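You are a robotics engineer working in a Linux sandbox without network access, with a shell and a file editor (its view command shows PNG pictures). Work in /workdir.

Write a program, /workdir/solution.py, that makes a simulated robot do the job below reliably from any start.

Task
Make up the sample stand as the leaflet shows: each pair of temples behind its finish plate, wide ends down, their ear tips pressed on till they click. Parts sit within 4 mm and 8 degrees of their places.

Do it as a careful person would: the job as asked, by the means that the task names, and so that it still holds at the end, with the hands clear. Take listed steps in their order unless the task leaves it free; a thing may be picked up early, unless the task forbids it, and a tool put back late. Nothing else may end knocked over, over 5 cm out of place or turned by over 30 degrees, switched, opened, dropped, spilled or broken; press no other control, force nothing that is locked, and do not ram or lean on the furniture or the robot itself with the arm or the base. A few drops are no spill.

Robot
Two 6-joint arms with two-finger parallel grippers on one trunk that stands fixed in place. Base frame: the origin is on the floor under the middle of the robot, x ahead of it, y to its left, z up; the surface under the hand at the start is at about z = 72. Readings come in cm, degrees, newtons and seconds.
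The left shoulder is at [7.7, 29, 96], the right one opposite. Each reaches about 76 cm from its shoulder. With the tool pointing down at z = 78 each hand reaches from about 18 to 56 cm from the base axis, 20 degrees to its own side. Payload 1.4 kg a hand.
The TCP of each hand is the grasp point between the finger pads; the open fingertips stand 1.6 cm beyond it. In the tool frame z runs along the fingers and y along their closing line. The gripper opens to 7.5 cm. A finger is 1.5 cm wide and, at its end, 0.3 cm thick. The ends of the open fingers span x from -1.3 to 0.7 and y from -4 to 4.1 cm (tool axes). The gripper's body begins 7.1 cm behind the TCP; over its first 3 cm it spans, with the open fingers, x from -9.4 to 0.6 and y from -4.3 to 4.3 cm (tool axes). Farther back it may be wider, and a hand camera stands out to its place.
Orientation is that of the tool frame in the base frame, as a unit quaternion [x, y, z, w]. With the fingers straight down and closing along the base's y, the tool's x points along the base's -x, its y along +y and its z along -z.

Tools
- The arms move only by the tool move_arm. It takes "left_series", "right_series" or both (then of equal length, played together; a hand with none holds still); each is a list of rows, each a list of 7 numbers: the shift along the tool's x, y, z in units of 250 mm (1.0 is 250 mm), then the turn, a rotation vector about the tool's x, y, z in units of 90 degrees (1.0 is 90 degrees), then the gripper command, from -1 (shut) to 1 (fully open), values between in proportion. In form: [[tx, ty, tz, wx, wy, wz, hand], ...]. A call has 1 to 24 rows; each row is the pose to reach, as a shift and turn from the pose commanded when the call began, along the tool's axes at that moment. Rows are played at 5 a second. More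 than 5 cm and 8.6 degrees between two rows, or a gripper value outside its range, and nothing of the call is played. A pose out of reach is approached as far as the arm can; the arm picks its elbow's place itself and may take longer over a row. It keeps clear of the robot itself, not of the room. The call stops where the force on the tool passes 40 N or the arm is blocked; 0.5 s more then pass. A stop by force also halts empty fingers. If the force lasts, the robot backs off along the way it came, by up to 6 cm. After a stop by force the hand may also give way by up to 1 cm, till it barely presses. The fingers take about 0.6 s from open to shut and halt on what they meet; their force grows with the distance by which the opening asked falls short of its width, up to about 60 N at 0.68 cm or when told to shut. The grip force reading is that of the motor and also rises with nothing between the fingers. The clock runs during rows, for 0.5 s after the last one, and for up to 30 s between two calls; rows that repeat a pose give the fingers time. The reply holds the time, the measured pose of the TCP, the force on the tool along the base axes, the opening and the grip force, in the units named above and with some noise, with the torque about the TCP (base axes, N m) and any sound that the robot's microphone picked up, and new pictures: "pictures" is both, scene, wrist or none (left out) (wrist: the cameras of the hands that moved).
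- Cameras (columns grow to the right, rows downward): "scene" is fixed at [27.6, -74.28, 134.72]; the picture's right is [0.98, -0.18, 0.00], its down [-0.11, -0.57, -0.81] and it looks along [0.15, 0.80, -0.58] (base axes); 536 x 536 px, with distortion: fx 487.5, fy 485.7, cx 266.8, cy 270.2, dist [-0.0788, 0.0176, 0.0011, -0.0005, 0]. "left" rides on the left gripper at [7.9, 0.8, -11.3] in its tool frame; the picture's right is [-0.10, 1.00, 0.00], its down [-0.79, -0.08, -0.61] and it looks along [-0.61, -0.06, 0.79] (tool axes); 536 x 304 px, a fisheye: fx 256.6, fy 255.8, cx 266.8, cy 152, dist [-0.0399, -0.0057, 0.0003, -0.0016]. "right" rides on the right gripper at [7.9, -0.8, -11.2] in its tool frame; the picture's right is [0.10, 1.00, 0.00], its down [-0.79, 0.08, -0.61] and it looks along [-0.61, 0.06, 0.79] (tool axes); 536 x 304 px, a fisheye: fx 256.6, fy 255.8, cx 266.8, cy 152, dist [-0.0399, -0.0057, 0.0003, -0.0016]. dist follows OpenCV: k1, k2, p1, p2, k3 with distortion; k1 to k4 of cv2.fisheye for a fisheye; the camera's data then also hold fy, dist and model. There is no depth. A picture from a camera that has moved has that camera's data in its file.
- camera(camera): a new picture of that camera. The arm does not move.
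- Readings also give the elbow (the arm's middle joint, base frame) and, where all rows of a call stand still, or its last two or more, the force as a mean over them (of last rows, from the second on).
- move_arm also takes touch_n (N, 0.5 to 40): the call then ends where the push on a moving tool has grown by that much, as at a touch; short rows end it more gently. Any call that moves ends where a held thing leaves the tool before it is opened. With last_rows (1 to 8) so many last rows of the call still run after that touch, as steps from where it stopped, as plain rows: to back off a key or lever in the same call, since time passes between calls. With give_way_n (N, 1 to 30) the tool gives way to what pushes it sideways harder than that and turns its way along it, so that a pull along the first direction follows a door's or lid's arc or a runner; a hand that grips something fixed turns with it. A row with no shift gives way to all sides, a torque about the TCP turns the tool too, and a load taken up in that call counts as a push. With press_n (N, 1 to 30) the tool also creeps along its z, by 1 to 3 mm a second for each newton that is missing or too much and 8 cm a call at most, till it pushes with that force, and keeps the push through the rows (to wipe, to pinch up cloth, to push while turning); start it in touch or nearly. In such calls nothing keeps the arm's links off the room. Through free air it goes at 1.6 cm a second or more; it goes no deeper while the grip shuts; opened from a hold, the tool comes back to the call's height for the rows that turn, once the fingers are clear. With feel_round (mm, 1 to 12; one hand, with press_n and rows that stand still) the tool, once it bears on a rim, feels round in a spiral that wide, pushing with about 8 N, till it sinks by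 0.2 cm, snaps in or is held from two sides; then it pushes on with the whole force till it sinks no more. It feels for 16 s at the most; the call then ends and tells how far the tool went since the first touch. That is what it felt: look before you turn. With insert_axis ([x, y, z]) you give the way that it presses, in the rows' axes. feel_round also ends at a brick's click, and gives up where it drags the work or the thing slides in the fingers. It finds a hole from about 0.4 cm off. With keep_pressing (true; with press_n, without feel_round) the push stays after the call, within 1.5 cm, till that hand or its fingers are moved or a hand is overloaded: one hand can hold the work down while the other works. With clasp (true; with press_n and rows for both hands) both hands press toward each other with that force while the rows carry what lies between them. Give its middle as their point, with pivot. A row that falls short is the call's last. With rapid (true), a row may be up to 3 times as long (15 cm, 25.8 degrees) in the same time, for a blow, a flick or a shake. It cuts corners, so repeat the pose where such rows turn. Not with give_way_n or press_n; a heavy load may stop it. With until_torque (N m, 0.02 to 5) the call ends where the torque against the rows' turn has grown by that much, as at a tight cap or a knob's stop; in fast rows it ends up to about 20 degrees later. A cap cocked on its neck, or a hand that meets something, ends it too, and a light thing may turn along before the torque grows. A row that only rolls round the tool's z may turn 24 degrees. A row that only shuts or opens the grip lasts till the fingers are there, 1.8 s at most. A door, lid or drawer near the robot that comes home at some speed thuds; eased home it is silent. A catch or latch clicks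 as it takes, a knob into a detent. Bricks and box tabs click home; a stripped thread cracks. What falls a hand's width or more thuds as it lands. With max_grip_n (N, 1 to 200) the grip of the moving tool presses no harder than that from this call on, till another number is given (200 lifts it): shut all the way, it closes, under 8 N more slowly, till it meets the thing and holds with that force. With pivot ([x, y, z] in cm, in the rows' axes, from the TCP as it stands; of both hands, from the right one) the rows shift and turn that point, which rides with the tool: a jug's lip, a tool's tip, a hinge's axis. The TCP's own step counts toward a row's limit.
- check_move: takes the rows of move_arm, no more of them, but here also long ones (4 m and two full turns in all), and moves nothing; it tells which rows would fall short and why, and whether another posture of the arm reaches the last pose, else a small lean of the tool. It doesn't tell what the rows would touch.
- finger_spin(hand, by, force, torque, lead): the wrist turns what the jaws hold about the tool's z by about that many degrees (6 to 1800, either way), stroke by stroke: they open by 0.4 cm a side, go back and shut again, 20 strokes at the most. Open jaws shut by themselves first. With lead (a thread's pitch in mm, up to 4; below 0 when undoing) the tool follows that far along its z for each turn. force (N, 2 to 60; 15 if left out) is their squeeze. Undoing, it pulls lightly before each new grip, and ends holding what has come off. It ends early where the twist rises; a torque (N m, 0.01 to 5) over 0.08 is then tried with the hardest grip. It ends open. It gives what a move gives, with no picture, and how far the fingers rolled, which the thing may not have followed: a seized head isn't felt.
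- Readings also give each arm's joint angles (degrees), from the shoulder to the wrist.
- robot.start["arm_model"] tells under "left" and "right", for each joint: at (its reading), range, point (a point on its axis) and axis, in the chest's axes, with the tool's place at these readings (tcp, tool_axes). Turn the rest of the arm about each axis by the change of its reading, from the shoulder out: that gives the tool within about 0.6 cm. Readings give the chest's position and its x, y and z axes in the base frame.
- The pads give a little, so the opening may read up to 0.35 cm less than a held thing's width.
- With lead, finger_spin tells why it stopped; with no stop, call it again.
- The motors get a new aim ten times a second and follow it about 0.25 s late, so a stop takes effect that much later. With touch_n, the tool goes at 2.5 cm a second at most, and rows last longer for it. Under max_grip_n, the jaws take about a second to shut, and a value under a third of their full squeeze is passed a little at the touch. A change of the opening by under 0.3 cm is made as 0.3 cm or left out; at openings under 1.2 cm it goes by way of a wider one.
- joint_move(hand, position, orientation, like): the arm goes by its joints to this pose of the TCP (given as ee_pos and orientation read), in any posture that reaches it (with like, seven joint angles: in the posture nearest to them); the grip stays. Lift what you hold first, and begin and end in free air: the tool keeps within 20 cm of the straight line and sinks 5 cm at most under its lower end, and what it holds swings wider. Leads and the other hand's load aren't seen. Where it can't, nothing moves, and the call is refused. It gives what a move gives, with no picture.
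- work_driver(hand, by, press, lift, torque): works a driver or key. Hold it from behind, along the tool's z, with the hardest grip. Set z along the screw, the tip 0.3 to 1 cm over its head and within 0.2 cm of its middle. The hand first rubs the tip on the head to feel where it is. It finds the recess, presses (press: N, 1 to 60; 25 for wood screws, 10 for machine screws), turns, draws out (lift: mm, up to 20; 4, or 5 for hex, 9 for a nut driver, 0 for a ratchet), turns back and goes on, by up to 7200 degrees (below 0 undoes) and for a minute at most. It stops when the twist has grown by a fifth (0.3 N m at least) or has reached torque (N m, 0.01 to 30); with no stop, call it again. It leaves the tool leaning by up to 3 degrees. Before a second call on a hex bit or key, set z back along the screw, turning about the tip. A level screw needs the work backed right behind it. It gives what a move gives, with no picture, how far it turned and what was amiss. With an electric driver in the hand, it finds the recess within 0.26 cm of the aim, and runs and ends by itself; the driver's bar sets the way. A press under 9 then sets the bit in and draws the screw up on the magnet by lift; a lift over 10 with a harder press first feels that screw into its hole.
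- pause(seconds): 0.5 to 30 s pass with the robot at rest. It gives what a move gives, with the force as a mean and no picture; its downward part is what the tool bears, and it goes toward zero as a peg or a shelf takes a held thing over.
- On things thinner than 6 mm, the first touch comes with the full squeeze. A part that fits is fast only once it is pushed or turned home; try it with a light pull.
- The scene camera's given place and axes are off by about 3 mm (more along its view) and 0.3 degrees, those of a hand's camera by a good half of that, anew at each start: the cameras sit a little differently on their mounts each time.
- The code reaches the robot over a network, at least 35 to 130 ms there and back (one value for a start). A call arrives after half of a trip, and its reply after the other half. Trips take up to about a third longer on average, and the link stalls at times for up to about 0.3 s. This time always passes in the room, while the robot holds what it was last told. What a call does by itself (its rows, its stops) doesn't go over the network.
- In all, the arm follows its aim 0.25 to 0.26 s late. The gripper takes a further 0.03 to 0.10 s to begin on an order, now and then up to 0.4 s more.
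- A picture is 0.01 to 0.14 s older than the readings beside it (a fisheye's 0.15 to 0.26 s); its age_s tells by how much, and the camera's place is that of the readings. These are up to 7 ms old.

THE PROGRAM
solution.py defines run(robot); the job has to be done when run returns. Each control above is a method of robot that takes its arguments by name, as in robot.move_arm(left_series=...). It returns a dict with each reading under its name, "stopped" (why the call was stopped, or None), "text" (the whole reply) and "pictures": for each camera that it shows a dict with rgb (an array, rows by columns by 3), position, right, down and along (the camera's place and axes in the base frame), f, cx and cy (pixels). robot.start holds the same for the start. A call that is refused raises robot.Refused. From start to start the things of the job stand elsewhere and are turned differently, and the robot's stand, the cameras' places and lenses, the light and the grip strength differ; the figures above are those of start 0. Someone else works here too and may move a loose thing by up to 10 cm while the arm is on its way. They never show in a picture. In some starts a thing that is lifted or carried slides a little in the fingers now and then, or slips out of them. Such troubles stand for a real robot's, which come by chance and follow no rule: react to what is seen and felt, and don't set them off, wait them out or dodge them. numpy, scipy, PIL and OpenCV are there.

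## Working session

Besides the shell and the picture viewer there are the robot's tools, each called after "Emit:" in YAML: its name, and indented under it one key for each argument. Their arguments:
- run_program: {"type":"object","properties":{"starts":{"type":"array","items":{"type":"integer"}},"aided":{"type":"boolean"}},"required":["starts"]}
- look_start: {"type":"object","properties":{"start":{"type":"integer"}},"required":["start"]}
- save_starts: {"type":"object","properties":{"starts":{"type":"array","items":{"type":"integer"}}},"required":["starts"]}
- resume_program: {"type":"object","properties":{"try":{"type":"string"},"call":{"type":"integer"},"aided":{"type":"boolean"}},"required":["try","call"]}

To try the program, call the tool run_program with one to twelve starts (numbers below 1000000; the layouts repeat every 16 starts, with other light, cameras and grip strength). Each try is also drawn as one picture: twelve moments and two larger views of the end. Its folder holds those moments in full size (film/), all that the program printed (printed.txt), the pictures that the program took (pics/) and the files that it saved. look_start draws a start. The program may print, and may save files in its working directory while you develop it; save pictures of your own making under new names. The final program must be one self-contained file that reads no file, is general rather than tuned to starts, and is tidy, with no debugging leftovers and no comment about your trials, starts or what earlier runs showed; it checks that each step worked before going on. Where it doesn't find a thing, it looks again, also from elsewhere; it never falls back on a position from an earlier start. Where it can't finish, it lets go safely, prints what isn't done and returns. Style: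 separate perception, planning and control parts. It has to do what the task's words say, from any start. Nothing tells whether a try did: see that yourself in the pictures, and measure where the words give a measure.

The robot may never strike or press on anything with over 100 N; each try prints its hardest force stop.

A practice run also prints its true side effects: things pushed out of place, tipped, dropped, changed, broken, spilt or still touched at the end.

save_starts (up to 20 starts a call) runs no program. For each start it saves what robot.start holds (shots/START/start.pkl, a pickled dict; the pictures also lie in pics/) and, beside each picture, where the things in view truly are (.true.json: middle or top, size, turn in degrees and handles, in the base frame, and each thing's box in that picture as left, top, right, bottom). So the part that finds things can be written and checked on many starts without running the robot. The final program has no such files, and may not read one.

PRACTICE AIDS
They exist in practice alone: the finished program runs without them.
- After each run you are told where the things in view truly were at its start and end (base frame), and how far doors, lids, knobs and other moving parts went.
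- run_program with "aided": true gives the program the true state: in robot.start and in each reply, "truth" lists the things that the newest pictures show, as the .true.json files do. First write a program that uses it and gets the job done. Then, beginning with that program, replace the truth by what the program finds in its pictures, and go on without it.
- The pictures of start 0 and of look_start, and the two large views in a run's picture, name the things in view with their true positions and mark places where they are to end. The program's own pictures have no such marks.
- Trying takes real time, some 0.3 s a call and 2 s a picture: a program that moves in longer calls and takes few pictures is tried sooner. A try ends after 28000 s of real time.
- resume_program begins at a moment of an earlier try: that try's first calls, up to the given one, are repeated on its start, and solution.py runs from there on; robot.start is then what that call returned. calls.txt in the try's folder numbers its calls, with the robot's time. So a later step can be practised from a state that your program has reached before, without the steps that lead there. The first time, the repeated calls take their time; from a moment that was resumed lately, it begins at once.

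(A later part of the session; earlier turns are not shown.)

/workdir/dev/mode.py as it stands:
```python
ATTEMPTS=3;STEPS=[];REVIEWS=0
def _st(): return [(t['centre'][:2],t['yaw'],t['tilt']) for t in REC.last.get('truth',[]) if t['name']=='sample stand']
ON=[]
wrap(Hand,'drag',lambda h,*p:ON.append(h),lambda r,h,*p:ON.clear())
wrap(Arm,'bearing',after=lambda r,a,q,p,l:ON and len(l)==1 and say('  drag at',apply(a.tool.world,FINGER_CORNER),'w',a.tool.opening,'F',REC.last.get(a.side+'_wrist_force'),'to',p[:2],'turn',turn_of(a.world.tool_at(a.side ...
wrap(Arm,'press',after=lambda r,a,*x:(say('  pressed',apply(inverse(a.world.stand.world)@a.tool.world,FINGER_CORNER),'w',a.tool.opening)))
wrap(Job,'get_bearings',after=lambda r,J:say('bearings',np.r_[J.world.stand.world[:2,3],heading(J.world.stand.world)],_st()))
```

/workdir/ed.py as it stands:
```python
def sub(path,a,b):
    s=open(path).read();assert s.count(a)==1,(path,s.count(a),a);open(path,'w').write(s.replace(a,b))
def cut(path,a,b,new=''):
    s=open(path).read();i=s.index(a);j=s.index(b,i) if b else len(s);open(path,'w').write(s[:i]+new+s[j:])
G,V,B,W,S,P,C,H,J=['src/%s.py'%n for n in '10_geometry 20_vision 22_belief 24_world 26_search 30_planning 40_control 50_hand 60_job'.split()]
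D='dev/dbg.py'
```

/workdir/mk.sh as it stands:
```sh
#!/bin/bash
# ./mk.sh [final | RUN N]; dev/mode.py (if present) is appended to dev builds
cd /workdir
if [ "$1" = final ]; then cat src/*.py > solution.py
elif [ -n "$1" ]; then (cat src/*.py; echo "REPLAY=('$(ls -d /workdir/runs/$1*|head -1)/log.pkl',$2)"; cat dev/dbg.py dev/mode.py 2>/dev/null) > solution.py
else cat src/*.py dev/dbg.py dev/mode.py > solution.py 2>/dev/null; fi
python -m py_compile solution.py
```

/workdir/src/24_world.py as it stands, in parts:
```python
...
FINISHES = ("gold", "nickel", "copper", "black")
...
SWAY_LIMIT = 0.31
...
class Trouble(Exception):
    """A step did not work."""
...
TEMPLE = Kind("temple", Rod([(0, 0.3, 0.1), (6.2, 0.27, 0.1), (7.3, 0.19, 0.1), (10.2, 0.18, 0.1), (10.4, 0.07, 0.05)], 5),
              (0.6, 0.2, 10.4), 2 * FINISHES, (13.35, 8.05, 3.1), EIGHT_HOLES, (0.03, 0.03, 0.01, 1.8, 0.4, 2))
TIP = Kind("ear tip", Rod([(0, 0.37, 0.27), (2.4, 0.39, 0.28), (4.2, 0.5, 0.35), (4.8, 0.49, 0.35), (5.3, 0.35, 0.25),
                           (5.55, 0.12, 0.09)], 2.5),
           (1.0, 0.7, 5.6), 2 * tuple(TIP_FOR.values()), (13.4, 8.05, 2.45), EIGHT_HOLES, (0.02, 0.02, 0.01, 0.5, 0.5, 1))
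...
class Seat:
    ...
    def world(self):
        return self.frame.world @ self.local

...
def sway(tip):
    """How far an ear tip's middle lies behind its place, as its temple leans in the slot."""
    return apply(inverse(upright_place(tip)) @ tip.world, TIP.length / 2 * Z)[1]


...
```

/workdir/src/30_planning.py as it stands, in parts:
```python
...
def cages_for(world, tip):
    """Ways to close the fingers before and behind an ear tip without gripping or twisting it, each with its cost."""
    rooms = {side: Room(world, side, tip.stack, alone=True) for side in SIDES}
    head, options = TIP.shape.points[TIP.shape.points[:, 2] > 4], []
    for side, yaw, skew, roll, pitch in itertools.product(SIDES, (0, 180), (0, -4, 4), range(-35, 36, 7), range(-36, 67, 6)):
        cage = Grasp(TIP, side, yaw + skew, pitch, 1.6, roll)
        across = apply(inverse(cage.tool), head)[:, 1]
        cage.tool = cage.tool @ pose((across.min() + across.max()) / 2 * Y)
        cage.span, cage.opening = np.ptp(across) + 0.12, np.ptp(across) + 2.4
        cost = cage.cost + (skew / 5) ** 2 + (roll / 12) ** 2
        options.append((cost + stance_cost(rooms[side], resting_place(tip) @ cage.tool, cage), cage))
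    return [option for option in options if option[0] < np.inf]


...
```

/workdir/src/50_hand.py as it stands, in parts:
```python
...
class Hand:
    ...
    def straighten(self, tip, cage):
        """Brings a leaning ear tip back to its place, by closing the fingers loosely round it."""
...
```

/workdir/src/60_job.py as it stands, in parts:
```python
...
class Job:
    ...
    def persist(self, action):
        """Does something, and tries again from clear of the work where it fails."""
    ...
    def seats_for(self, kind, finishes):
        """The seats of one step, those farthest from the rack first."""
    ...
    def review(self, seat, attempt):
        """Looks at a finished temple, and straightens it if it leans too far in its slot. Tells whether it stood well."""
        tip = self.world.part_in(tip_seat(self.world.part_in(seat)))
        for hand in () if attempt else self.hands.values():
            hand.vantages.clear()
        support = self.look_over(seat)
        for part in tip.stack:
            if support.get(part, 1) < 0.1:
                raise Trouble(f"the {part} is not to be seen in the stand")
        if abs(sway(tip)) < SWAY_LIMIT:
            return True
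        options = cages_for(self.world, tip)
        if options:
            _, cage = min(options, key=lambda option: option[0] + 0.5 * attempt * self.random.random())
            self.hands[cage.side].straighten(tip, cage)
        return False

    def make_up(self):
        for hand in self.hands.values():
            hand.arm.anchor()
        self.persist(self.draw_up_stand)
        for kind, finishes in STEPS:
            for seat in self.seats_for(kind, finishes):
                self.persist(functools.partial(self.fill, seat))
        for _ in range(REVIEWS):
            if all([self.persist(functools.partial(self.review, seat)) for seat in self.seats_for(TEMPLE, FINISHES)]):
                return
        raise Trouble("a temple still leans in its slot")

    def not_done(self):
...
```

```bash
cd /workdir; ls runs/038_start85 | grep -v "^o[0-9]" | head -20; cat fin.py; cat dev/mode_full.py; tail -n +13 /tmp/sim.txt; grep -n "SWAY_LIMIT\|def sway\|def upright_place" -A4 src/24_world.py | head -40
```

```text
calls.txt
dev.txt
film
film.png
log.pkl
pics
printed.txt
solution.py
"""final truth offsets in stand frame: python fin.py RUN"""
import glob,sys,pickle,numpy as np
np.set_printoptions(precision=1,suppress=True,linewidth=200)
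COL=dict(gold=-10.8,nickel=-3.6,copper=3.6,black=10.8,brown=-10.8,blue=-3.6,green=3.6,red=10.8)
for d in sorted(glob.glob('runs/%s*'%sys.argv[1])):
    last={};S=None
    with open(d+'/log.pkl','rb') as f:
        while True:
            try: e=pickle.load(f)
            except Exception: break
            T=e.get('r',{}).get('truth') if isinstance(e.get('r'),dict) else None
            if not T: continue
            s=[t for t in T if t['name']=='sample stand']
            if s: S=s[0]
            if not S: continue
            a=np.radians(S['yaw']);R=np.array([[np.cos(a),-np.sin(a),0],[np.sin(a),np.cos(a),0],[0,0,1]])
            for t in T:
                c=t['name'].split()[0]
                if c not in COL: continue
                p=(np.array(t['centre'])-S['centre'])@R
                if abs(p[0]-COL[c])<2.6 and abs(p[1])<4 and p[2]<11:
                    x=COL[c]+(0 if 'plate' in t['name'] else 1.6*np.sign(p[0]-COL[c]))
                    last[t['name'].split()[-1],round(x,1)]=(10*(p-(x,-2.6 if 'plate' in t['name'] else 2.6,dict(plate=1.7,temple=5.3,tip=10.5)[t['name'].split()[-1]])),t['tilt'])
    print(d)
    for k in('temple','tip','plate'):
        print('  %6s'%k,' '.join('%3.0f,%2.0f,%1.0f/%d'%(*v[0],v[1]) for kk,v in sorted(last.items()) if kk[0]==k))
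ATTEMPTS=8
wrap(Hand,'check_grip',lambda h:h.grips(h.grasp) or say('DROP',h.load,h.tool.opening,[t for t in REC.last.get('truth',[]) if t['tilt']>10]))
wrap(Fitting,'hover',after=lambda r,f,o:print('   q',f.arm.joints.round()))
COUNT=[0];FORCE=[];JOB=[]
def _init(r,J,robot):
    JOB.append(J);S=[t['centre'][:2] for t in robot.start.get('truth',[]) if t['name']=='sample stand']
    if S and tuple(S[0]) in ((47.5,1.9),(43.9,-3.6),(50.3,2.8)): FORCE.extend((6,12,19))
wrap(Job,'__init__',after=_init)
def _force(f):
    COUNT[0]+=1
    if COUNT[0] in FORCE: say('FORCED RESET');JOB[0].recover(4);raise Trouble('forced')
wrap(Fitting,'call_watcher',_force)
slide left 3.0 17 [47.7  3.1] -93.0
FAIL a temple still leans in its slot
15 cpu 128 sim 862 niL90/28/4:1.3|78 niL90/24/2:1.5|76 goL90/24/2:1.3|82 goL90/24/2:1.5|86 blL90/48/5:1.5|69 blL90/36/4:2.6|60 coL90/36/5:1.2|74 coL90/32/4:1.4|75 brL90/56/2:2.7|122 brR90/56/2:3.9|50 blR90/52/2:2.6|63 blR90/48/2:2.2|69 grR90/36/2:1.8|64 grR90/32/2:1.5|68 reR90/28/2:1.3|72 reR90/24/2:1.2|73 goR90/52/1:3.0|61 niR90/40/1:2.4|77 coR90/40/1:1.8|99 blR90/40/1:1.7|115 Sr180/36/r0|72 Sr180/36/r0|68 Sr180/42/r0|68 Sl0/36/r7|67 Sl0/30/r7|67 Sl0/30/r7|71 Sl0/24/r7|71 Sl0/24/r7|74
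19:SWAY_LIMIT = 0.31
20-FIXTURE_PLAY = np.array([0.25, 0.25, 0, 0, 0, 0.8])  # seen from afar, one fixture tells little of where another is
21-PAD = np.array([-0.3, 0, 0.5])
22-MID_POSTURE = np.array([5, 25, 85, 70, 90, 0.0])  # the readings place the tool best around here
23-EIGHT_HOLES = list(itertools.product((-4.8, -1.6, 1.6, 4.8), (-2, 2)))
--
110:def upright_place(tip):
111-    """An ear tip's pose on a temple that stands straight in its slot."""
112-    return tip.parent.seat.world @ tip.seat.local
113-
114-
115:def sway(tip):
116-    """How far an ear tip's middle lies behind its place, as its temple leans in the slot."""
117-    return apply(inverse(upright_place(tip)) @ tip.world, TIP.length / 2 * Z)[1]
118-
119-
```

```bash
cd /workdir; cat > /tmp/e.py <<'EOF'
from ed import *
sub(J,'''and straightens it if it leans too far in its slot. Tells whether it stood well."""''','''and straightens it if it leans too far in its slot. Tells whether it was touched."""''')
sub(J,'''        if abs(sway(tip)) < SWAY_LIMIT:
            return True
        options = cages_for(self.world, tip)
''','''        options = cages_for(self.world, tip) if abs(sway(tip)) > SWAY_LIMIT else []
''')
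sub(J,'''straighten(tip, cage)
        return False
''','''straighten(tip, cage)
        return bool(options)
''')
sub(J,'''            if all([self.persist(functools.partial(self.review, seat)) for seat in self.seats_for(TEMPLE, FINISHES)]):
                return
        raise Trouble("a temple still leans in its slot")
''','''            touched = [self.persist(functools.partial(self.review, seat)) for seat in self.seats_for(TEMPLE, FINISHES)]
            if not any(touched):
                break
        if any(touched) or any(abs(sway(part)) > SWAY_LIMIT for part in self.world.parts if part.kind is TIP):
            raise Trouble("a temple still leans in its slot")
''')
sub(P,"range(-35, 36, 7)","range(-21, 22, 7)")
sub('dev/mode_full.py',"((47.5,1.9),(43.9,-3.6),(50.3,2.8))","((47.5,1.9),(43.9,-3.6))")
EOF
PYTHONPATH=. python /tmp/e.py; cp dev/mode.py dev/mode_slide.py; cp dev/mode_full.py dev/mode.py; ./mk.sh; tail -n +16 /tmp/sim.txt; pkill -f sim.py; LEAN=1 timeout 500 python sim.py 12 | cut -c1-600; grep -n "def wrap" -A45 dev/dbg.py | cut -c1-260
```

```text
FAIL a temple still leans in its slot
12 cpu 102 sim 856 niL90/36/4:1.6|72 niL90/28/2:1.8|64 goL90/28/2:1.4|74 goL90/24/2:1.5|72 blL90/56/5:3.6|52 blL90/48/2:5.8|50 coL90/48/5:1.8|70 coL90/40/4:1.9|67 brR90/64/2:4.6|43 brR90/56/2:4.6|43 blR90/56/2:2.8|61 blR90/52/2:2.6|65 grR90/48/2:2.1|69 grR90/44/2:2.1|70 reR90/36/2:1.8|63 reR90/36/2:1.7|69 goR90/52/1:3.0|61 niR90/40/1:2.5|70 coR90/40/1:1.8|88 blR90/40/1:1.7|101 Sr180/36/r-14|60 Sr180/36/r-14|58 Sr180/42/r-14|57 Sl0/36/r14|62 Sl0/42/r7|63 Sl0/42/r7|67 Sl0/30/r7|62 Sl0/30/r7|66
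53:def wrap(cls,name,before=None,after=None):
54-    old=getattr(cls,name) if cls else globals()[name]
55-    def new(*a,**k):
56-        if before: before(*a,**k)
57-        r=old(*a,**k)
58-        if after: after(r,*a,**k)
59-        return r
60-    setattr(cls,name,new) if cls else globals().__setitem__(name,new)
61-def say(*a): print('[%d %.0fs]'%(REC.n,REC.clock),*a)
62-_track=World.track;_fit=World.fit
63-def fit(W,pic,frames,*a,**k):
64-    W.last=(list(frames),_fit(W,pic,frames,*a,**k));return W.last[1]
65-def track(W,pic,subjects=(),widths=(22,5)):
66-    T0=W.tools[pic.name].world
67-    try: return _track(W,pic,subjects,widths)
68-    finally:
69-        fr,sup=W.last;s=subjects[0] if subjects else None
70-        print('  %d %s'%(REC.n,pic.name[0]),' '.join('%s %d,%d/%d'%(f.name[:3],100*sup[f].mean,100*sup[f].weakest,sup[f].count) for f in W.fixtures if f in sup),'| mv',(10*(W.tools[pic.name].world-T0)[:3,3]).round(1),
71-              ' '.join('%d/%d'%(100*sup[f].mean,sup[f].count) if f in sup else '-' for f in subjects[:3]),true_of(REC.last,s,W) if s else '')
72-        cv2.imwrite('o%04d.jpg'%REC.n,overlay(W,pic,fr)[...,::-1],[cv2.IMWRITE_JPEG_QUALITY,88])
73-World.fit=fit;World.track=track
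74-wrap(None,'locate',after=lambda r,W,pic,f:say('locate',pic.name,f,r,np.r_[f.world[:2,3],heading(f.world)] if r else ''))
75-wrap(None,'colour_agreement',after=lambda r,W,pic,f:None)
76-wrap(Job,'inspect',after=lambda r,J,f:say('inspected',f,np.r_[f.world[:2,3],heading(f.world)],' '.join(p.colour for p in J.world.contents(f))))
77-wrap(Hand,'pick',lambda h,p,g:say('PICK',p,g),lambda r,h,p,g:say('picked w %.2f'%h.tool.opening,'off',p.local[:3,3]-inverse(g.tool)[:3,3],turn_of(p.local@g.tool)))
78-wrap(Fitting,'run',lambda f:say('PLACE',f.part,f.seat.fixture,f.seat.local[:3,3],f.seat.colour),lambda r,f:say('placed',turn_of((f.seat.frame if f.temple else f.part).local),'cpu %.0f'%time.process_time()))
79-wrap(Fitting,'hover',after=lambda r,f,o:print('   hover',o,'foot',f.foot))
80-wrap(Fitting,'dip',after=lambda r,f:print('   dip',r,'foot',f.foot))
81-wrap(Fitting,'push_home',after=lambda r,f:print('   home foot',f.foot))
82-wrap(Hand,'watch_from',after=lambda r,h,*s:r or say('NO VANTAGE',h.side))
83-wrap(Arm,'press',lambda a,p,F:say('press',np.abs(np.array(F)).max(0)))
84-def truth_tip(W,temple):
85-    T=REC.last.get('truth',[]);S=[t for t in T if t['name']=='sample stand']
86-    if not S: return ''
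87-    R=about(2,S[0]['yaw']);out=[]
88-    for t in T:
89-        p=(np.array(t['centre'])-S[0]['centre'])@R-temple.seat.local[:3,3]*(1,1,0)
90-        if abs(p[0])<1.2 and abs(p[1])<2: out.append('%s %s/%s'%(t['name'].split()[-1],(10*p[:2]).round(1),t['tilt'])+'y%d'%((t['yaw']-S[0]['yaw']+90)%180-90))
91-    return ' '.join(out)
92-wrap(Job,'look_over',after=lambda r,J,s:say('LEAN',J.world.part_in(s),np.array([10*sway(J.world.part_in(tip_seat(J.world.part_in(s))))]),truth_tip(J.world,J.world.part_in(s))))
93-CUR=[]
94-def _b(h,t,g): CUR[:]=[t];say('STRAIGHTEN',t,g.side,g.yaw,g.pitch,'roll %.0f'%np.degrees(np.arcsin(g.tool[2,1])))
95-def _a(r,h,t,g): CUR.clear();say('left',turn_of(t.parent.local),truth_tip(h.world,t.parent))
96-wrap(Hand,'straighten',_b,_a)
97-wrap(Arm,'set_opening',after=lambda r,a,o,*k:CUR and say('   jaws %.2f'%o,'w',REC.last[a.side+'_grip_width'],'off %.2f'%apply(inverse(a.tool.world),apply(upright_place(CUR[0]),(0,0,4.5)))[1],truth_tip(a.world,CUR[0].parent)))
98-DEPTH=[0]
```

```bash
cd /workdir; cp -r src dev/src_039; df -h . | tail -1; du -sh runs
```

```text
/dev/vda        252G   20G   62G  25% /
18G	runs
```

Emit:
run_program:
  starts: [101,102,119,104,105,122,111,114,123,109,99,108]
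  aided: true

```text
start 101: the program ran to its end; ended at 3026 s after 1878 calls; force stops 0; side effects: none; picture: runs/039_start101/film.png
truly, at the start (base frame, cm): sample stand middle [64.0, 3.4, 73.9], turned -85.0 degrees; gold finish plate middle [69.2, -20.5, 74.8], turned -115.0 degrees; gold temple middle [50.4, 22.3, 78.4], turned -75.0 degrees; gold temple middle [47.4, 18.1, 78.4], turned -75.0 degrees; nickel finish plate middle [65.6, -18.8, 74.8], turned -115.0 degrees; nickel temple middle [46.0, 24.4, 78.4], turned -75.0 degrees; nickel temple middle [52.1, 16.1, 78.4], turned -75.0 degrees; copper finish plate middle [66.9, -25.3, 74.8], turned -115.0 degrees; copper temple middle [48.2, 15.1, 78.4], turned -75.0 degrees; copper temple middle [49.5, 25.4, 78.4], turned -75.0 degrees; black finish plate middle [63.3, -23.6, 74.8], turned -115.0 degrees; black temple middle [51.2, 19.2, 78.4], turned -75.0 degrees; black temple middle [46.9, 21.3, 78.4], turned -75.0 degrees; brown ear tip middle [42.6, -16.8, 76.0], turned -98.0 degrees; brown ear tip middle [46.1, -20.5, 76.0], turned -98.0 degrees; blue ear tip middle [47.0, -14.2, 76.0], turned -98.0 degrees
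truly, at the end (base frame, cm): sample stand middle [55.8, -3.8, 73.9], turned -89.0 degrees; gold finish plate middle [52.9, 7.0, 75.6], turned -89.0 degrees; gold temple middle [58.0, 8.6, 79.2], turned -88.0 degrees; gold temple middle [58.1, 5.4, 79.2], turned -89.0 degrees; nickel finish plate middle [53.1, -0.2, 75.6], turned -89.0 degrees; nickel temple middle [58.2, -1.8, 79.2], turned -89.0 degrees; nickel temple middle [58.4, 1.4, 79.2], turned -89.0 degrees; copper finish plate middle [53.2, -7.4, 75.6], turned -89.0 degrees; copper temple middle [58.4, -9.0, 79.2], turned -89.0 degrees; copper temple middle [58.5, -5.8, 79.2], turned -87.0 degrees; black finish plate middle [53.4, -14.7, 75.6], turned -89.0 degrees; black temple middle [58.5, -12.9, 79.2], turned -84.0 degrees; black temple middle [58.6, -16.1, 79.2], turned -89.0 degrees; brown ear tip middle [57.8, 8.6, 84.4], turned -88.0 degrees; brown ear tip middle [58.1, 5.4, 84.4], turned -89.0 degrees; blue ear tip middle [58.6, 1.4, 84.4], turned -89.0 degrees

start 102: the program ran to its end; ended at 1821 s after 1155 calls; force stops 0; side effects: none; picture: runs/039_start102/film.png
truly, at the start (base frame, cm): sample stand middle [41.4, 1.5, 73.9], turned 163.0 degrees; gold finish plate middle [53.1, -15.8, 74.8], turned -90.0 degrees; gold temple middle [51.1, 25.8, 78.4], turned -94.0 degrees; gold temple middle [46.9, 22.8, 78.4], turned -94.0 degrees; nickel finish plate middle [49.1, -15.8, 74.8], turned -90.0 degrees; nickel temple middle [47.7, 29.2, 78.4], turned -94.0 degrees; nickel temple middle [50.7, 19.4, 78.4], turned -94.0 degrees; copper finish plate middle [53.1, -21.2, 74.8], turned -90.0 degrees; copper temple middle [46.7, 19.6, 78.4], turned -94.0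 degrees; copper temple middle [51.3, 29.0, 78.4], turned -94.0 degrees; black finish plate middle [49.1, -21.2, 74.8], turned -90.0 degrees; black temple middle [50.9, 22.6, 78.4], turned -94.0 degrees; black temple middle [47.5, 26.0, 78.4], turned -94.0 degrees; brown ear tip middle [35.3, -16.1, 76.0], turned -78.0 degrees; brown ear tip middle [39.9, -18.4, 76.0], turned -78.0 degrees; blue ear tip middle [38.5, -12.2, 76.0], turned -78.0 degrees
truly, at the end (base frame, cm): sample stand middle [38.0, 8.5, 73.9], turned -86.0 degrees; gold finish plate middle [34.5, 19.1, 75.6], turned -87.0 degrees; gold temple middle [39.5, 21.1, 79.2], turned -86.0 degrees; gold temple middle [39.7, 17.9, 79.2], turned -86.0 degrees; nickel finish plate middle [35.1, 12.0, 75.6], turned -86.0 degrees; nickel temple middle [40.3, 10.7, 79.2], turned -86.0 degrees; nickel temple middle [40.3, 14.0, 79.2], turned -86.0 degrees; copper finish plate middle [35.6, 4.8, 75.6], turned -86.0 degrees; copper temple middle [40.6, 6.8, 79.2], turned -86.0 degrees; copper temple middle [40.8, 3.6, 79.2], turned -86.0 degrees; black finish plate middle [36.2, -2.4, 75.6], turned -86.0 degrees; black temple middle [41.2, -0.4, 79.2], turned -86.0 degrees; black temple middle [41.4, -3.6, 79.2], turned -86.0 degrees; brown ear tip middle [39.4, 21.1, 84.4], turned -86.0 degrees; brown ear tip middle [39.6, 17.9, 84.4], turned -86.0 degrees; blue ear tip middle [40.4, 14.0, 84.4], turned -86.0 degrees
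Giving up: a temple still leans in its slot
Not done: the final check

start 119: the program ran to its end; ended at 2410 s after 1491 calls; force stops 0; side effects: none; picture: runs/039_start119/film.png
truly, at the start (base frame, cm): sample stand middle [61.1, 1.8, 73.9], turned -89.0 degrees; gold finish plate middle [63.3, -20.2, 74.8], turned -73.0 degrees; gold temple middle [43.8, 28.3, 78.4], turned -93.0 degrees; gold temple middle [39.6, 25.3, 78.4], turned -93.0 degrees; nickel finish plate middle [59.5, -21.4, 74.8], turned -73.0 degrees; nickel temple middle [40.3, 31.6, 78.4], turned -93.0 degrees; nickel temple middle [43.5, 21.9, 78.4], turned -93.0 degrees; copper finish plate middle [64.8, -25.4, 74.8], turned -73.0 degrees; copper temple middle [39.5, 22.1, 78.4], turned -93.0 degrees; copper temple middle [44.0, 31.5, 78.4], turned -93.0 degrees; black finish plate middle [61.0, -26.6, 74.8], turned -73.0 degrees; black temple middle [43.6, 25.1, 78.4], turned -93.0 degrees; black temple middle [40.2, 28.4, 78.4], turned -93.0 degrees; brown ear tip middle [47.6, -11.0, 76.0], turned -95.0 degrees; brown ear tip middle [51.3, -14.5, 76.0], turned -95.0 degrees; blue ear tip middle [51.9, -8.1, 76.0], turned -95.0 degrees
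truly, at the end (base frame, cm): sample stand middle [56.1, 16.3, 73.9], turned -93.0 degrees; gold finish plate middle [54.1, 27.2, 75.6], turned -93.0 degrees; gold temple middle [59.1, 25.4, 79.2], turned -96.0 degrees; gold temple middle [59.3, 28.5, 79.2], turned -91.0 degrees; nickel finish plate middle [53.7, 20.0, 75.6], turned -93.0 degrees; nickel temple middle [59.1, 21.3, 79.2], turned -97.0 degrees; nickel temple middle [58.7, 18.1, 79.2], turned -97.0 degrees; copper finish plate middle [53.2, 12.8, 75.6], turned -93.0 degrees; copper temple middle [58.5, 14.1, 79.2], turned -94.0 degrees; copper temple middle [58.3, 11.0, 79.2], turned -94.0 degrees; black finish plate middle [52.9, 5.6, 75.6], turned -94.0 degrees; black temple middle [58.3, 6.9, 79.2], turned -95.0 degrees; brown ear tip middle [59.1, 28.5, 84.4], turned -91.0 degrees; brown ear tip middle [58.9, 25.4, 84.4], turned -96.0 degrees; blue ear tip middle [59.2, 21.3, 84.4], turned -97.0 degrees; blue ear tip middle [58.6, 18.2, 84.4], turned -97.0 degrees
Giving up: a temple still leans in its slot
Not done: the final check

start 104: the program ran to its end; ended at 2197 s after 1433 calls; force stops 0; side effects: none; picture: runs/039_start104/film.png
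truly, at the start (base frame, cm): sample stand middle [63.2, -2.8, 73.9], turned -85.0 degrees; gold finish plate middle [66.8, -26.3, 74.8], turned -71.0 degrees; gold temple middle [51.5, 22.8, 78.4], turned -86.0 degrees; gold temple middle [47.7, 19.4, 78.4], turned -86.0 degrees; nickel finish plate middle [63.1, -27.7, 74.8], turned -71.0 degrees; nickel temple middle [47.7, 25.8, 78.4], turned -86.0 degrees; nickel temple middle [51.9, 16.4, 78.4], turned -86.0 degrees; copper finish plate middle [68.6, -31.4, 74.8], turned -71.0 degrees; copper temple middle [47.9, 16.2, 78.4], turned -86.0 degrees; copper temple middle [51.3, 26.0, 78.4], turned -86.0 degrees; black finish plate middle [64.9, -32.8, 74.8], turned -71.0 degrees; black temple middle [51.7, 19.6, 78.4], turned -86.0 degrees; black temple middle [47.9, 22.6, 78.4], turned -86.0 degrees; brown ear tip middle [45.4, -17.1, 76.0], turned -67.0 degrees; brown ear tip middle [50.4, -18.5, 76.0], turned -67.0 degrees; blue ear tip middle [47.9, -12.6, 76.0], turned -67.0 degrees
truly, at the end (base frame, cm): sample stand middle [56.9, -5.0, 73.9], turned -74.0 degrees; gold finish plate middle [51.3, 4.7, 75.6], turned -74.0 degrees; gold temple middle [55.8, 7.6, 79.2], turned -74.0 degrees; gold temple middle [56.6, 4.5, 79.2], turned -74.0 degrees; nickel finish plate middle [53.3, -2.2, 75.6], turned -74.0 degrees; nickel temple middle [58.7, -2.4, 79.2], turned -73.0 degrees; nickel temple middle [57.8, 0.7, 79.2], turned -74.0 degrees; copper finish plate middle [55.3, -9.1, 75.6], turned -73.0 degrees; copper temple middle [60.7, -9.3, 79.2], turned -69.0 degrees; copper temple middle [59.8, -6.2, 79.2], turned -74.0 degrees; black finish plate middle [57.4, -16.1, 75.6], turned -74.0 degrees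; black temple middle [63.0, -16.1, 79.2], turned -76.0 degrees; black temple middle [62.0, -13.0, 79.2], turned -74.0 degrees; brown ear tip middle [56.5, 4.5, 84.4], turned -74.0 degrees; brown ear tip middle [55.7, 7.6, 84.4], turned -74.0 degrees; blue ear tip middle [58.6, -2.4, 84.4], turned -73.0 degrees
Giving up: a temple still leans in its slot
Not done: the final check

start 105: the program ran to its end; ended at 2463 s after 1479 calls; force stops 0; side effects: none; picture: runs/039_start105/film.png
truly, at the start (base frame, cm): sample stand middle [51.6, 12.2, 73.9], turned 52.0 degrees; gold finish plate middle [64.5, -9.6, 74.8], turned -77.0 degrees; gold temple middle [59.8, 37.8, 78.4], turned -104.0 degrees; gold temple middle [55.1, 35.6, 78.4], turned -104.0 degrees; nickel finish plate middle [60.6, -10.5, 74.8], turned -77.0 degrees; nickel temple middle [57.0, 41.7, 78.4], turned -104.0 degrees; nickel temple middle [58.2, 31.5, 78.4], turned -104.0 degrees; copper finish plate middle [65.7, -14.9, 74.8], turned -77.0 degrees; copper temple middle [54.4, 32.5, 78.4], turned -104.0 degrees; copper temple middle [60.5, 40.9, 78.4], turned -104.0 degrees; black finish plate middle [61.8, -15.8, 74.8], turned -77.0 degrees; black temple middle [59.0, 34.6, 78.4], turned -104.0 degrees; black temple middle [56.2, 38.6, 78.4], turned -104.0 degrees; brown ear tip middle [44.9, -10.5, 76.0], turned -103.0 degrees; brown ear tip middle [48.1, -14.5, 76.0], turned -103.0 degrees; blue ear tip middle [49.5, -8.3, 76.0], turned -103.0 degrees
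truly, at the end (base frame, cm): sample stand middle [45.6, 13.1, 73.9], turned -90.0 degrees; gold finish plate middle [42.9, 23.9, 75.6], turned -89.0 degrees; gold temple middle [48.0, 25.5, 79.2], turned -90.0 degrees; gold temple middle [48.0, 22.3, 79.2], turned -90.0 degrees; nickel finish plate middle [42.9, 16.7, 75.6], turned -90.0 degrees; nickel temple middle [48.3, 18.3, 79.2], turned -89.0 degrees; nickel temple middle [48.1, 15.1, 79.2], turned -90.0 degrees; copper finish plate middle [43.0, 9.5, 75.6], turned -91.0 degrees; copper temple middle [48.1, 7.9, 79.2], turned -90.0 degrees; copper temple middle [48.1, 11.1, 79.2], turned -90.0 degrees; black finish plate middle [43.0, 2.3, 75.6], turned -90.0 degrees; brown ear tip middle [47.9, 25.5, 84.4], turned -90.0 degrees; brown ear tip middle [48.0, 22.3, 84.4], turned -90.0 degrees; blue ear tip middle [48.5, 18.3, 84.4], turned -90.0 degrees; blue ear tip middle [48.0, 15.1, 84.4], turned -90.0 degrees; green ear tip middle [48.0, 11.1, 84.4], turned -90.0 degrees

start 122: the program ran to its end; ended at 2082 s after 1273 calls; force stops 0; side effects: none; picture: runs/039_start122/film.png
truly, at the start (base frame, cm): sample stand middle [48.1, 7.1, 73.9], turned -47.0 degrees; gold finish plate middle [58.1, -13.7, 74.8], turned -88.0 degrees; gold temple middle [51.4, 34.1, 78.4], turned -106.0 degrees; gold temple middle [46.7, 32.1, 78.4], turned -106.0 degrees; nickel finish plate middle [54.1, -13.9, 74.8], turned -88.0 degrees; nickel temple middle [48.8, 38.2, 78.4], turned -106.0 degrees; nickel temple middle [49.7, 28.0, 78.4], turned -106.0 degrees; copper finish plate middle [58.2, -19.1, 74.8], turned -88.0 degrees; copper temple middle [45.8, 29.1, 78.4], turned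 -106.0 degrees; copper temple middle [52.3, 37.2, 78.4], turned -106.0 degrees; black finish plate middle [54.2, -19.3, 74.8], turned -88.0 degrees; black temple middle [50.5, 31.0, 78.4], turned -106.0 degrees; black temple middle [47.9, 35.1, 78.4], turned -106.0 degrees; brown ear tip middle [39.1, -15.5, 76.0], turned -118.0 degrees; brown ear tip middle [41.2, -20.2, 76.0], turned -118.0 degrees; blue ear tip middle [44.2, -14.6, 76.0], turned -118.0 degrees
truly, at the end (base frame, cm): sample stand middle [45.0, 8.2, 73.9], turned -89.0 degrees; gold finish plate middle [42.1, 18.9, 75.6], turned -89.0 degrees; gold temple middle [47.1, 20.7, 79.2], turned -89.0 degrees; gold temple middle [47.3, 17.4, 79.2], turned -89.0 degrees; nickel finish plate middle [42.3, 11.7, 75.6], turned -89.0 degrees; nickel temple middle [47.4, 13.5, 79.2], turned -89.0 degrees; nickel temple middle [47.5, 10.3, 79.2], turned -89.0 degrees; copper finish plate middle [42.5, 4.5, 75.6], turned -89.0 degrees; copper temple middle [47.6, 6.2, 79.2], turned -89.0 degrees; copper temple middle [47.6, 3.1, 79.2], turned -89.0 degrees; black finish plate middle [42.7, -2.7, 75.6], turned -89.0 degrees; black temple middle [47.7, -0.9, 79.2], turned -89.0 degrees; black temple middle [47.8, -4.1, 79.2], turned -89.0 degrees; brown ear tip middle [47.0, 20.7, 84.4], turned -89.0 degrees; brown ear tip middle [47.2, 17.4, 84.4], turned -89.0 degrees; blue ear tip middle [47.3, 13.5, 84.4], turned -89.0 degrees

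start 111: the program ran to its end; ended at 3325 s after 2382 calls; force stops 0; side effects: none; picture: runs/039_start111/film.png
truly, at the start (base frame, cm): sample stand middle [63.7, 2.1, 73.9], turned -93.0 degrees; gold finish plate middle [62.7, -20.1, 74.8], turned -102.0 degrees; gold temple middle [55.1, 29.2, 78.4], turned -83.0 degrees; gold temple middle [51.6, 25.5, 78.4], turned -83.0 degrees; nickel finish plate middle [58.8, -19.2, 74.8], turned -102.0 degrees; nickel temple middle [51.1, 31.9, 78.4], turned -83.0 degrees; nickel temple middle [55.9, 22.8, 78.4], turned -83.0 degrees; copper finish plate middle [61.6, -25.3, 74.8], turned -102.0 degrees; copper temple middle [52.0, 22.3, 78.4], turned -83.0 degrees; copper temple middle [54.8, 32.3, 78.4], turned -83.0 degrees; black finish plate middle [57.7, -24.5, 74.8], turned -102.0 degrees; black temple middle [55.5, 26.0, 78.4], turned -83.0 degrees; black temple middle [51.5, 28.7, 78.4], turned -83.0 degrees; brown ear tip middle [42.3, -18.8, 76.0], turned -95.0 degrees; brown ear tip middle [46.0, -22.4, 76.0], turned -95.0 degrees; blue ear tip middle [46.6, -16.0, 76.0], turned -95.0 degrees
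truly, at the end (base frame, cm): sample stand middle [47.9, 2.8, 73.9], turned -92.0 degrees; gold finish plate middle [45.7, 13.7, 75.6], turned -92.0 degrees; gold temple middle [50.8, 15.1, 79.2], turned -92.0 degrees; gold temple middle [50.7, 11.9, 79.2], turned -92.0 degrees; nickel finish plate middle [45.5, 6.5, 75.6], turned -93.0 degrees; nickel temple middle [50.5, 4.7, 79.2], turned -92.0 degrees; nickel temple middle [50.6, 7.9, 79.2], turned -92.0 degrees; copper finish plate middle [45.2, -0.7, 75.6], turned -93.0 degrees; copper temple middle [50.4, 0.7, 79.2], turned -92.0 degrees; copper temple middle [50.2, -2.5, 79.2], turned -92.0 degrees; black finish plate middle [45.0, -7.9, 75.6], turned -93.0 degrees; black temple middle [50.1, -6.5, 79.2], turned -92.0 degrees; black temple middle [50.0, -9.7, 79.2], turned -92.0 degrees; brown ear tip middle [50.8, 15.1, 84.4], turned -92.0 degrees; brown ear tip middle [50.7, 11.9, 84.4], turned -92.0 degrees; blue ear tip middle [50.6, 7.9, 84.4], turned -92.0 degrees

start 114: the program ran to its end; ended at 1801 s after 1073 calls; force stops 0; side effects: none; picture: runs/039_start114/film.png
truly, at the start (base frame, cm): sample stand middle [47.5, 1.9, 73.9], turned -78.0 degrees; gold finish plate middle [61.4, -21.5, 74.8], turned -109.0 degrees; gold temple middle [51.1, 28.6, 78.4], turned -85.0 degrees; gold temple middle [47.4, 25.0, 78.4], turned -85.0 degrees; nickel finish plate middle [57.6, -20.2, 74.8], turned -109.0 degrees; nickel temple middle [47.2, 31.5, 78.4], turned -85.0 degrees; nickel temple middle [51.6, 22.2, 78.4], turned -85.0 degrees; copper finish plate middle [59.6, -26.6, 74.8], turned -109.0 degrees; copper temple middle [47.6, 21.9, 78.4], turned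 -85.0 degrees; copper temple middle [50.8, 31.8, 78.4], turned -85.0 degrees; black finish plate middle [55.8, -25.3, 74.8], turned -109.0 degrees; black temple middle [51.4, 25.4, 78.4], turned -85.0 degrees; black temple middle [47.4, 28.3, 78.4], turned -85.0 degrees; brown ear tip middle [43.1, -21.1, 76.0], turned -82.0 degrees; brown ear tip middle [47.5, -23.7, 76.0], turned -82.0 degrees; blue ear tip middle [46.6, -17.4, 76.0], turned -82.0 degrees
truly, at the end (base frame, cm): sample stand middle [47.5, 1.9, 73.9], turned -78.0 degrees; gold finish plate middle [42.7, 12.0, 75.6], turned -78.0 degrees; gold temple middle [47.3, 14.6, 79.2], turned -78.0 degrees; gold temple middle [48.0, 11.5, 79.2], turned -78.0 degrees; nickel finish plate middle [44.2, 5.0, 75.6], turned -78.0 degrees; nickel temple middle [48.8, 7.5, 79.2], turned -78.0 degrees; nickel temple middle [49.5, 4.4, 79.2], turned -78.0 degrees; copper finish plate middle [45.7, -2.1, 75.6], turned -78.0 degrees; copper temple middle [50.4, 0.5, 79.2], turned -78.0 degrees; copper temple middle [51.0, -2.6, 79.2], turned -78.0 degrees; black finish plate middle [47.2, -9.2, 75.6], turned -79.0 degrees; black temple middle [51.8, -6.6, 79.2], turned -78.0 degrees; black temple middle [52.6, -9.7, 79.2], turned -78.0 degrees; brown ear tip middle [47.3, 14.6, 84.4], turned -78.0 degrees; brown ear tip middle [47.9, 11.5, 84.4], turned -78.0 degrees; blue ear tip middle [48.7, 7.5, 84.4], turned -78.0 degrees
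Giving up: a temple still leans in its slot
Not done: the final check

start 123: the program ran to its end; ended at 2049 s after 1251 calls; force stops 0; side effects: none; picture: runs/039_start123/film.png
truly, at the start (base frame, cm): sample stand middle [43.9, -3.6, 73.9], turned -83.0 degrees; gold finish plate middle [48.1, -26.6, 74.8], turned -92.0 degrees; gold temple middle [40.4, 24.3, 78.4], turned -101.0 degrees; gold temple middle [35.9, 21.9, 78.4], turned -101.0 degrees; nickel finish plate middle [44.1, -26.5, 74.8], turned -92.0 degrees; nickel temple middle [37.5, 28.1, 78.4], turned -101.0 degrees; nickel temple middle [39.2, 18.0, 78.4], turned -101.0 degrees; copper finish plate middle [47.9, -32.0, 74.8], turned -92.0 degrees; copper temple middle [35.3, 18.7, 78.4], turned -101.0 degrees; copper temple middle [41.0, 27.4, 78.4], turned -101.0 degrees; black finish plate middle [43.9, -31.9, 74.8], turned -92.0 degrees; black temple middle [39.8, 21.1, 78.4], turned -101.0 degrees; black temple middle [36.9, 25.0, 78.4], turned -101.0 degrees; brown ear tip middle [25.8, -18.4, 76.0], turned -61.0 degrees; brown ear tip middle [30.8, -19.2, 76.0], turned -61.0 degrees; blue ear tip middle [27.7, -13.6, 76.0], turned -61.0 degrees
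truly, at the end (base frame, cm): sample stand middle [43.9, -3.6, 73.9], turned -83.0 degrees; gold finish plate middle [40.1, 6.7, 75.6], turned -84.0 degrees; gold temple middle [45.3, 5.8, 79.2], turned -83.0 degrees; gold temple middle [45.0, 8.9, 79.2], turned -83.0 degrees; nickel finish plate middle [40.9, -0.4, 75.6], turned -84.0 degrees; nickel temple middle [45.8, 1.8, 79.2], turned -83.0 degrees; nickel temple middle [46.2, -1.4, 79.2], turned -83.0 degrees; copper finish plate middle [41.8, -7.6, 75.6], turned -82.0 degrees; copper temple middle [46.6, -5.3, 79.2], turned -83.0 degrees; copper temple middle [47.0, -8.5, 79.2], turned -83.0 degrees; black finish plate middle [42.6, -14.7, 75.6], turned -84.0 degrees; black temple middle [47.8, -15.7, 79.2], turned -83.0 degrees; black temple middle [47.5, -12.5, 79.2], turned -83.0 degrees; brown ear tip middle [45.3, 5.8, 84.4], turned -84.0 degrees; brown ear tip middle [44.9, 8.9, 84.4], turned -83.0 degrees; blue ear tip middle [45.8, 1.8, 84.4], turned -83.0 degrees

start 109: the program ran to its end; ended at 2263 s after 1363 calls; force stops 0; side effects: none; picture: runs/039_start109/film.png
truly, at the start (base frame, cm): sample stand middle [54.7, 11.6, 73.9], turned -107.0 degrees; gold finish plate middle [63.9, -10.0, 74.8], turned -98.0 degrees; gold temple middle [55.9, 37.0, 78.4], turned -91.0 degrees; gold temple middle [51.9, 33.9, 78.4], turned -91.0 degrees; nickel finish plate middle [59.9, -9.5, 74.8], turned -98.0 degrees; nickel temple middle [52.4, 40.3, 78.4], turned -91.0 degrees; nickel temple middle [55.8, 30.6, 78.4], turned -91.0 degrees; copper finish plate middle [63.2, -15.4, 74.8], turned -98.0 degrees; copper temple middle [51.8, 30.7, 78.4], turned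 -91.0 degrees; copper temple middle [56.0, 40.2, 78.4], turned -91.0 degrees; black finish plate middle [59.2, -14.8, 74.8], turned -98.0 degrees; black temple middle [55.9, 33.8, 78.4], turned -91.0 degrees; black temple middle [52.3, 37.1, 78.4], turned -91.0 degrees; brown ear tip middle [47.5, -13.2, 76.0], turned -97.0 degrees; brown ear tip middle [51.1, -16.8, 76.0], turned -97.0 degrees; blue ear tip middle [51.9, -10.4, 76.0], turned -97.0 degrees
truly, at the end (base frame, cm): sample stand middle [54.7, 11.6, 73.9], turned -107.0 degrees; gold finish plate middle [55.3, 22.7, 75.6], turned -106.0 degrees; gold temple middle [60.6, 22.8, 79.2], turned -103.0 degrees; gold temple middle [59.9, 19.7, 79.2], turned -104.0 degrees; nickel finish plate middle [53.2, 15.8, 75.6], turned -106.0 degrees; nickel temple middle [57.7, 12.8, 79.2], turned -111.0 degrees; nickel temple middle [58.8, 15.8, 79.2], turned -103.0 degrees; copper finish plate middle [51.1, 8.9, 75.6], turned -107.0 degrees; copper temple middle [56.5, 9.0, 79.2], turned -107.0 degrees; copper temple middle [55.8, 5.8, 79.2], turned -107.0 degrees; black finish plate middle [49.1, 1.9, 75.6], turned -107.0 degrees; brown ear tip middle [60.5, 22.8, 84.4], turned -103.0 degrees; brown ear tip middle [60.1, 19.6, 84.4], turned -104.0 degrees; blue ear tip middle [58.9, 15.8, 84.4], turned -103.0 degrees; blue ear tip middle [57.6, 12.8, 84.4], turned -111.0 degrees; green ear tip middle [56.4, 9.0, 84.4], turned -107.0 degrees

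start 99: the program ran to its end; ended at 2095 s after 1333 calls; force stops 0; side effects: none; picture: runs/039_start99/film.png
truly, at the start (base frame, cm): sample stand middle [52.1, 5.8, 73.9], turned -90.0 degrees; gold finish plate middle [56.8, -17.2, 74.8], turned -114.0 degrees; gold temple middle [51.2, 33.4, 78.4], turned -85.0 degrees; gold temple middle [47.5, 29.9, 78.4], turned -85.0 degrees; nickel finish plate middle [53.1, -15.5, 74.8], turned -114.0 degrees; nickel temple middle [47.4, 36.3, 78.4], turned -85.0 degrees; nickel temple middle [51.8, 27.0, 78.4], turned -85.0 degrees; copper finish plate middle [54.5, -22.1, 74.8], turned -114.0 degrees; copper temple middle [47.8, 26.7, 78.4], turned -85.0 degrees; copper temple middle [51.0, 36.6, 78.4], turned -85.0 degrees; black finish plate middle [50.9, -20.4, 74.8], turned -114.0 degrees; black temple middle [51.5, 30.2, 78.4], turned -85.0 degrees; black temple middle [47.6, 33.1, 78.4], turned -85.0 degrees; brown ear tip middle [39.0, -17.2, 76.0], turned -98.0 degrees; brown ear tip middle [42.5, -21.0, 76.0], turned -98.0 degrees; blue ear tip middle [43.4, -14.6, 76.0], turned -98.0 degrees
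truly, at the end (base frame, cm): sample stand middle [52.1, 5.8, 73.9], turned -90.0 degrees; gold finish plate middle [49.4, 16.5, 75.6], turned -90.0 degrees; gold temple middle [54.7, 18.2, 79.2], turned -90.0 degrees; gold temple middle [54.5, 15.0, 79.2], turned -90.0 degrees; nickel finish plate middle [49.5, 9.3, 75.6], turned -90.0 degrees; nickel temple middle [54.5, 11.0, 79.2], turned -90.0 degrees; nickel temple middle [54.6, 7.8, 79.2], turned -90.0 degrees; copper finish plate middle [49.5, 2.1, 75.6], turned -90.0 degrees; copper temple middle [54.5, 3.8, 79.2], turned -90.0 degrees; copper temple middle [54.6, 0.6, 79.2], turned -90.0 degrees; black finish plate middle [49.6, -5.1, 75.6], turned -91.0 degrees; black temple middle [54.6, -3.4, 79.2], turned -89.0 degrees; black temple middle [54.6, -6.8, 79.2], turned -90.0 degrees; brown ear tip middle [54.7, 18.2, 84.4], turned -90.0 degrees; brown ear tip middle [54.4, 14.9, 84.4], turned -91.0 degrees; blue ear tip middle [54.4, 11.0, 84.4], turned -90.0 degrees

start 108: the program ran to its end; ended at 1919 s after 1269 calls; force stops 0; side effects: none; picture: runs/039_start108/film.png
truly, at the start (base frame, cm): sample stand middle [53.0, 3.5, 73.9], turned -85.0 degrees; gold finish plate middle [61.3, -20.7, 74.8], turned -90.0 degrees; gold temple middle [41.9, 26.7, 78.4], turned -96.0 degrees; gold temple middle [37.6, 24.0, 78.4], turned -96.0 degrees; nickel finish plate middle [57.3, -20.7, 74.8], turned -90.0 degrees; nickel temple middle [38.6, 30.3, 78.4], turned -96.0 degrees; nickel temple middle [41.2, 20.3, 78.4], turned -96.0 degrees; copper finish plate middle [61.3, -26.1, 74.8], turned -90.0 degrees; copper temple middle [37.2, 20.8, 78.4], turned -96.0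 degrees; copper temple middle [42.3, 29.9, 78.4], turned -96.0 degrees; black finish plate middle [57.3, -26.1, 74.8], turned -90.0 degrees; black temple middle [41.6, 23.5, 78.4], turned -96.0 degrees; black temple middle [38.3, 27.1, 78.4], turned -96.0 degrees; brown ear tip middle [44.1, -21.9, 76.0], turned -86.0 degrees; brown ear tip middle [48.3, -24.8, 76.0], turned -86.0 degrees; blue ear tip middle [47.8, -18.5, 76.0], turned -86.0 degrees
truly, at the end (base frame, cm): sample stand middle [53.0, 3.5, 73.9], turned -85.0 degrees; gold finish plate middle [49.4, 14.1, 75.6], turned -85.0 degrees; gold temple middle [54.7, 12.9, 79.2], turned -85.0 degrees; gold temple middle [54.4, 16.1, 79.2], turned -87.0 degrees; nickel finish plate middle [50.1, 6.8, 75.6], turned -85.0 degrees; nickel temple middle [55.2, 9.0, 79.2], turned -85.0 degrees; nickel temple middle [55.5, 5.8, 79.2], turned -85.0 degrees; copper finish plate middle [50.7, -0.4, 75.6], turned -85.0 degrees; copper temple middle [55.9, 1.8, 79.2], turned -85.0 degrees; copper temple middle [55.9, -1.4, 79.2], turned -86.0 degrees; black finish plate middle [51.4, -7.5, 75.6], turned -86.0 degrees; black temple middle [56.4, -5.4, 79.2], turned -79.0 degrees; black temple middle [56.8, -8.6, 79.2], turned -85.0 degrees; brown ear tip middle [54.3, 16.1, 84.4], turned -87.0 degrees; brown ear tip middle [54.7, 12.9, 84.4], turned -85.0 degrees; blue ear tip middle [55.7, 5.8, 84.4], turned -85.0 degrees
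Giving up: a temple still leans in its slot
Not done: the final check
```

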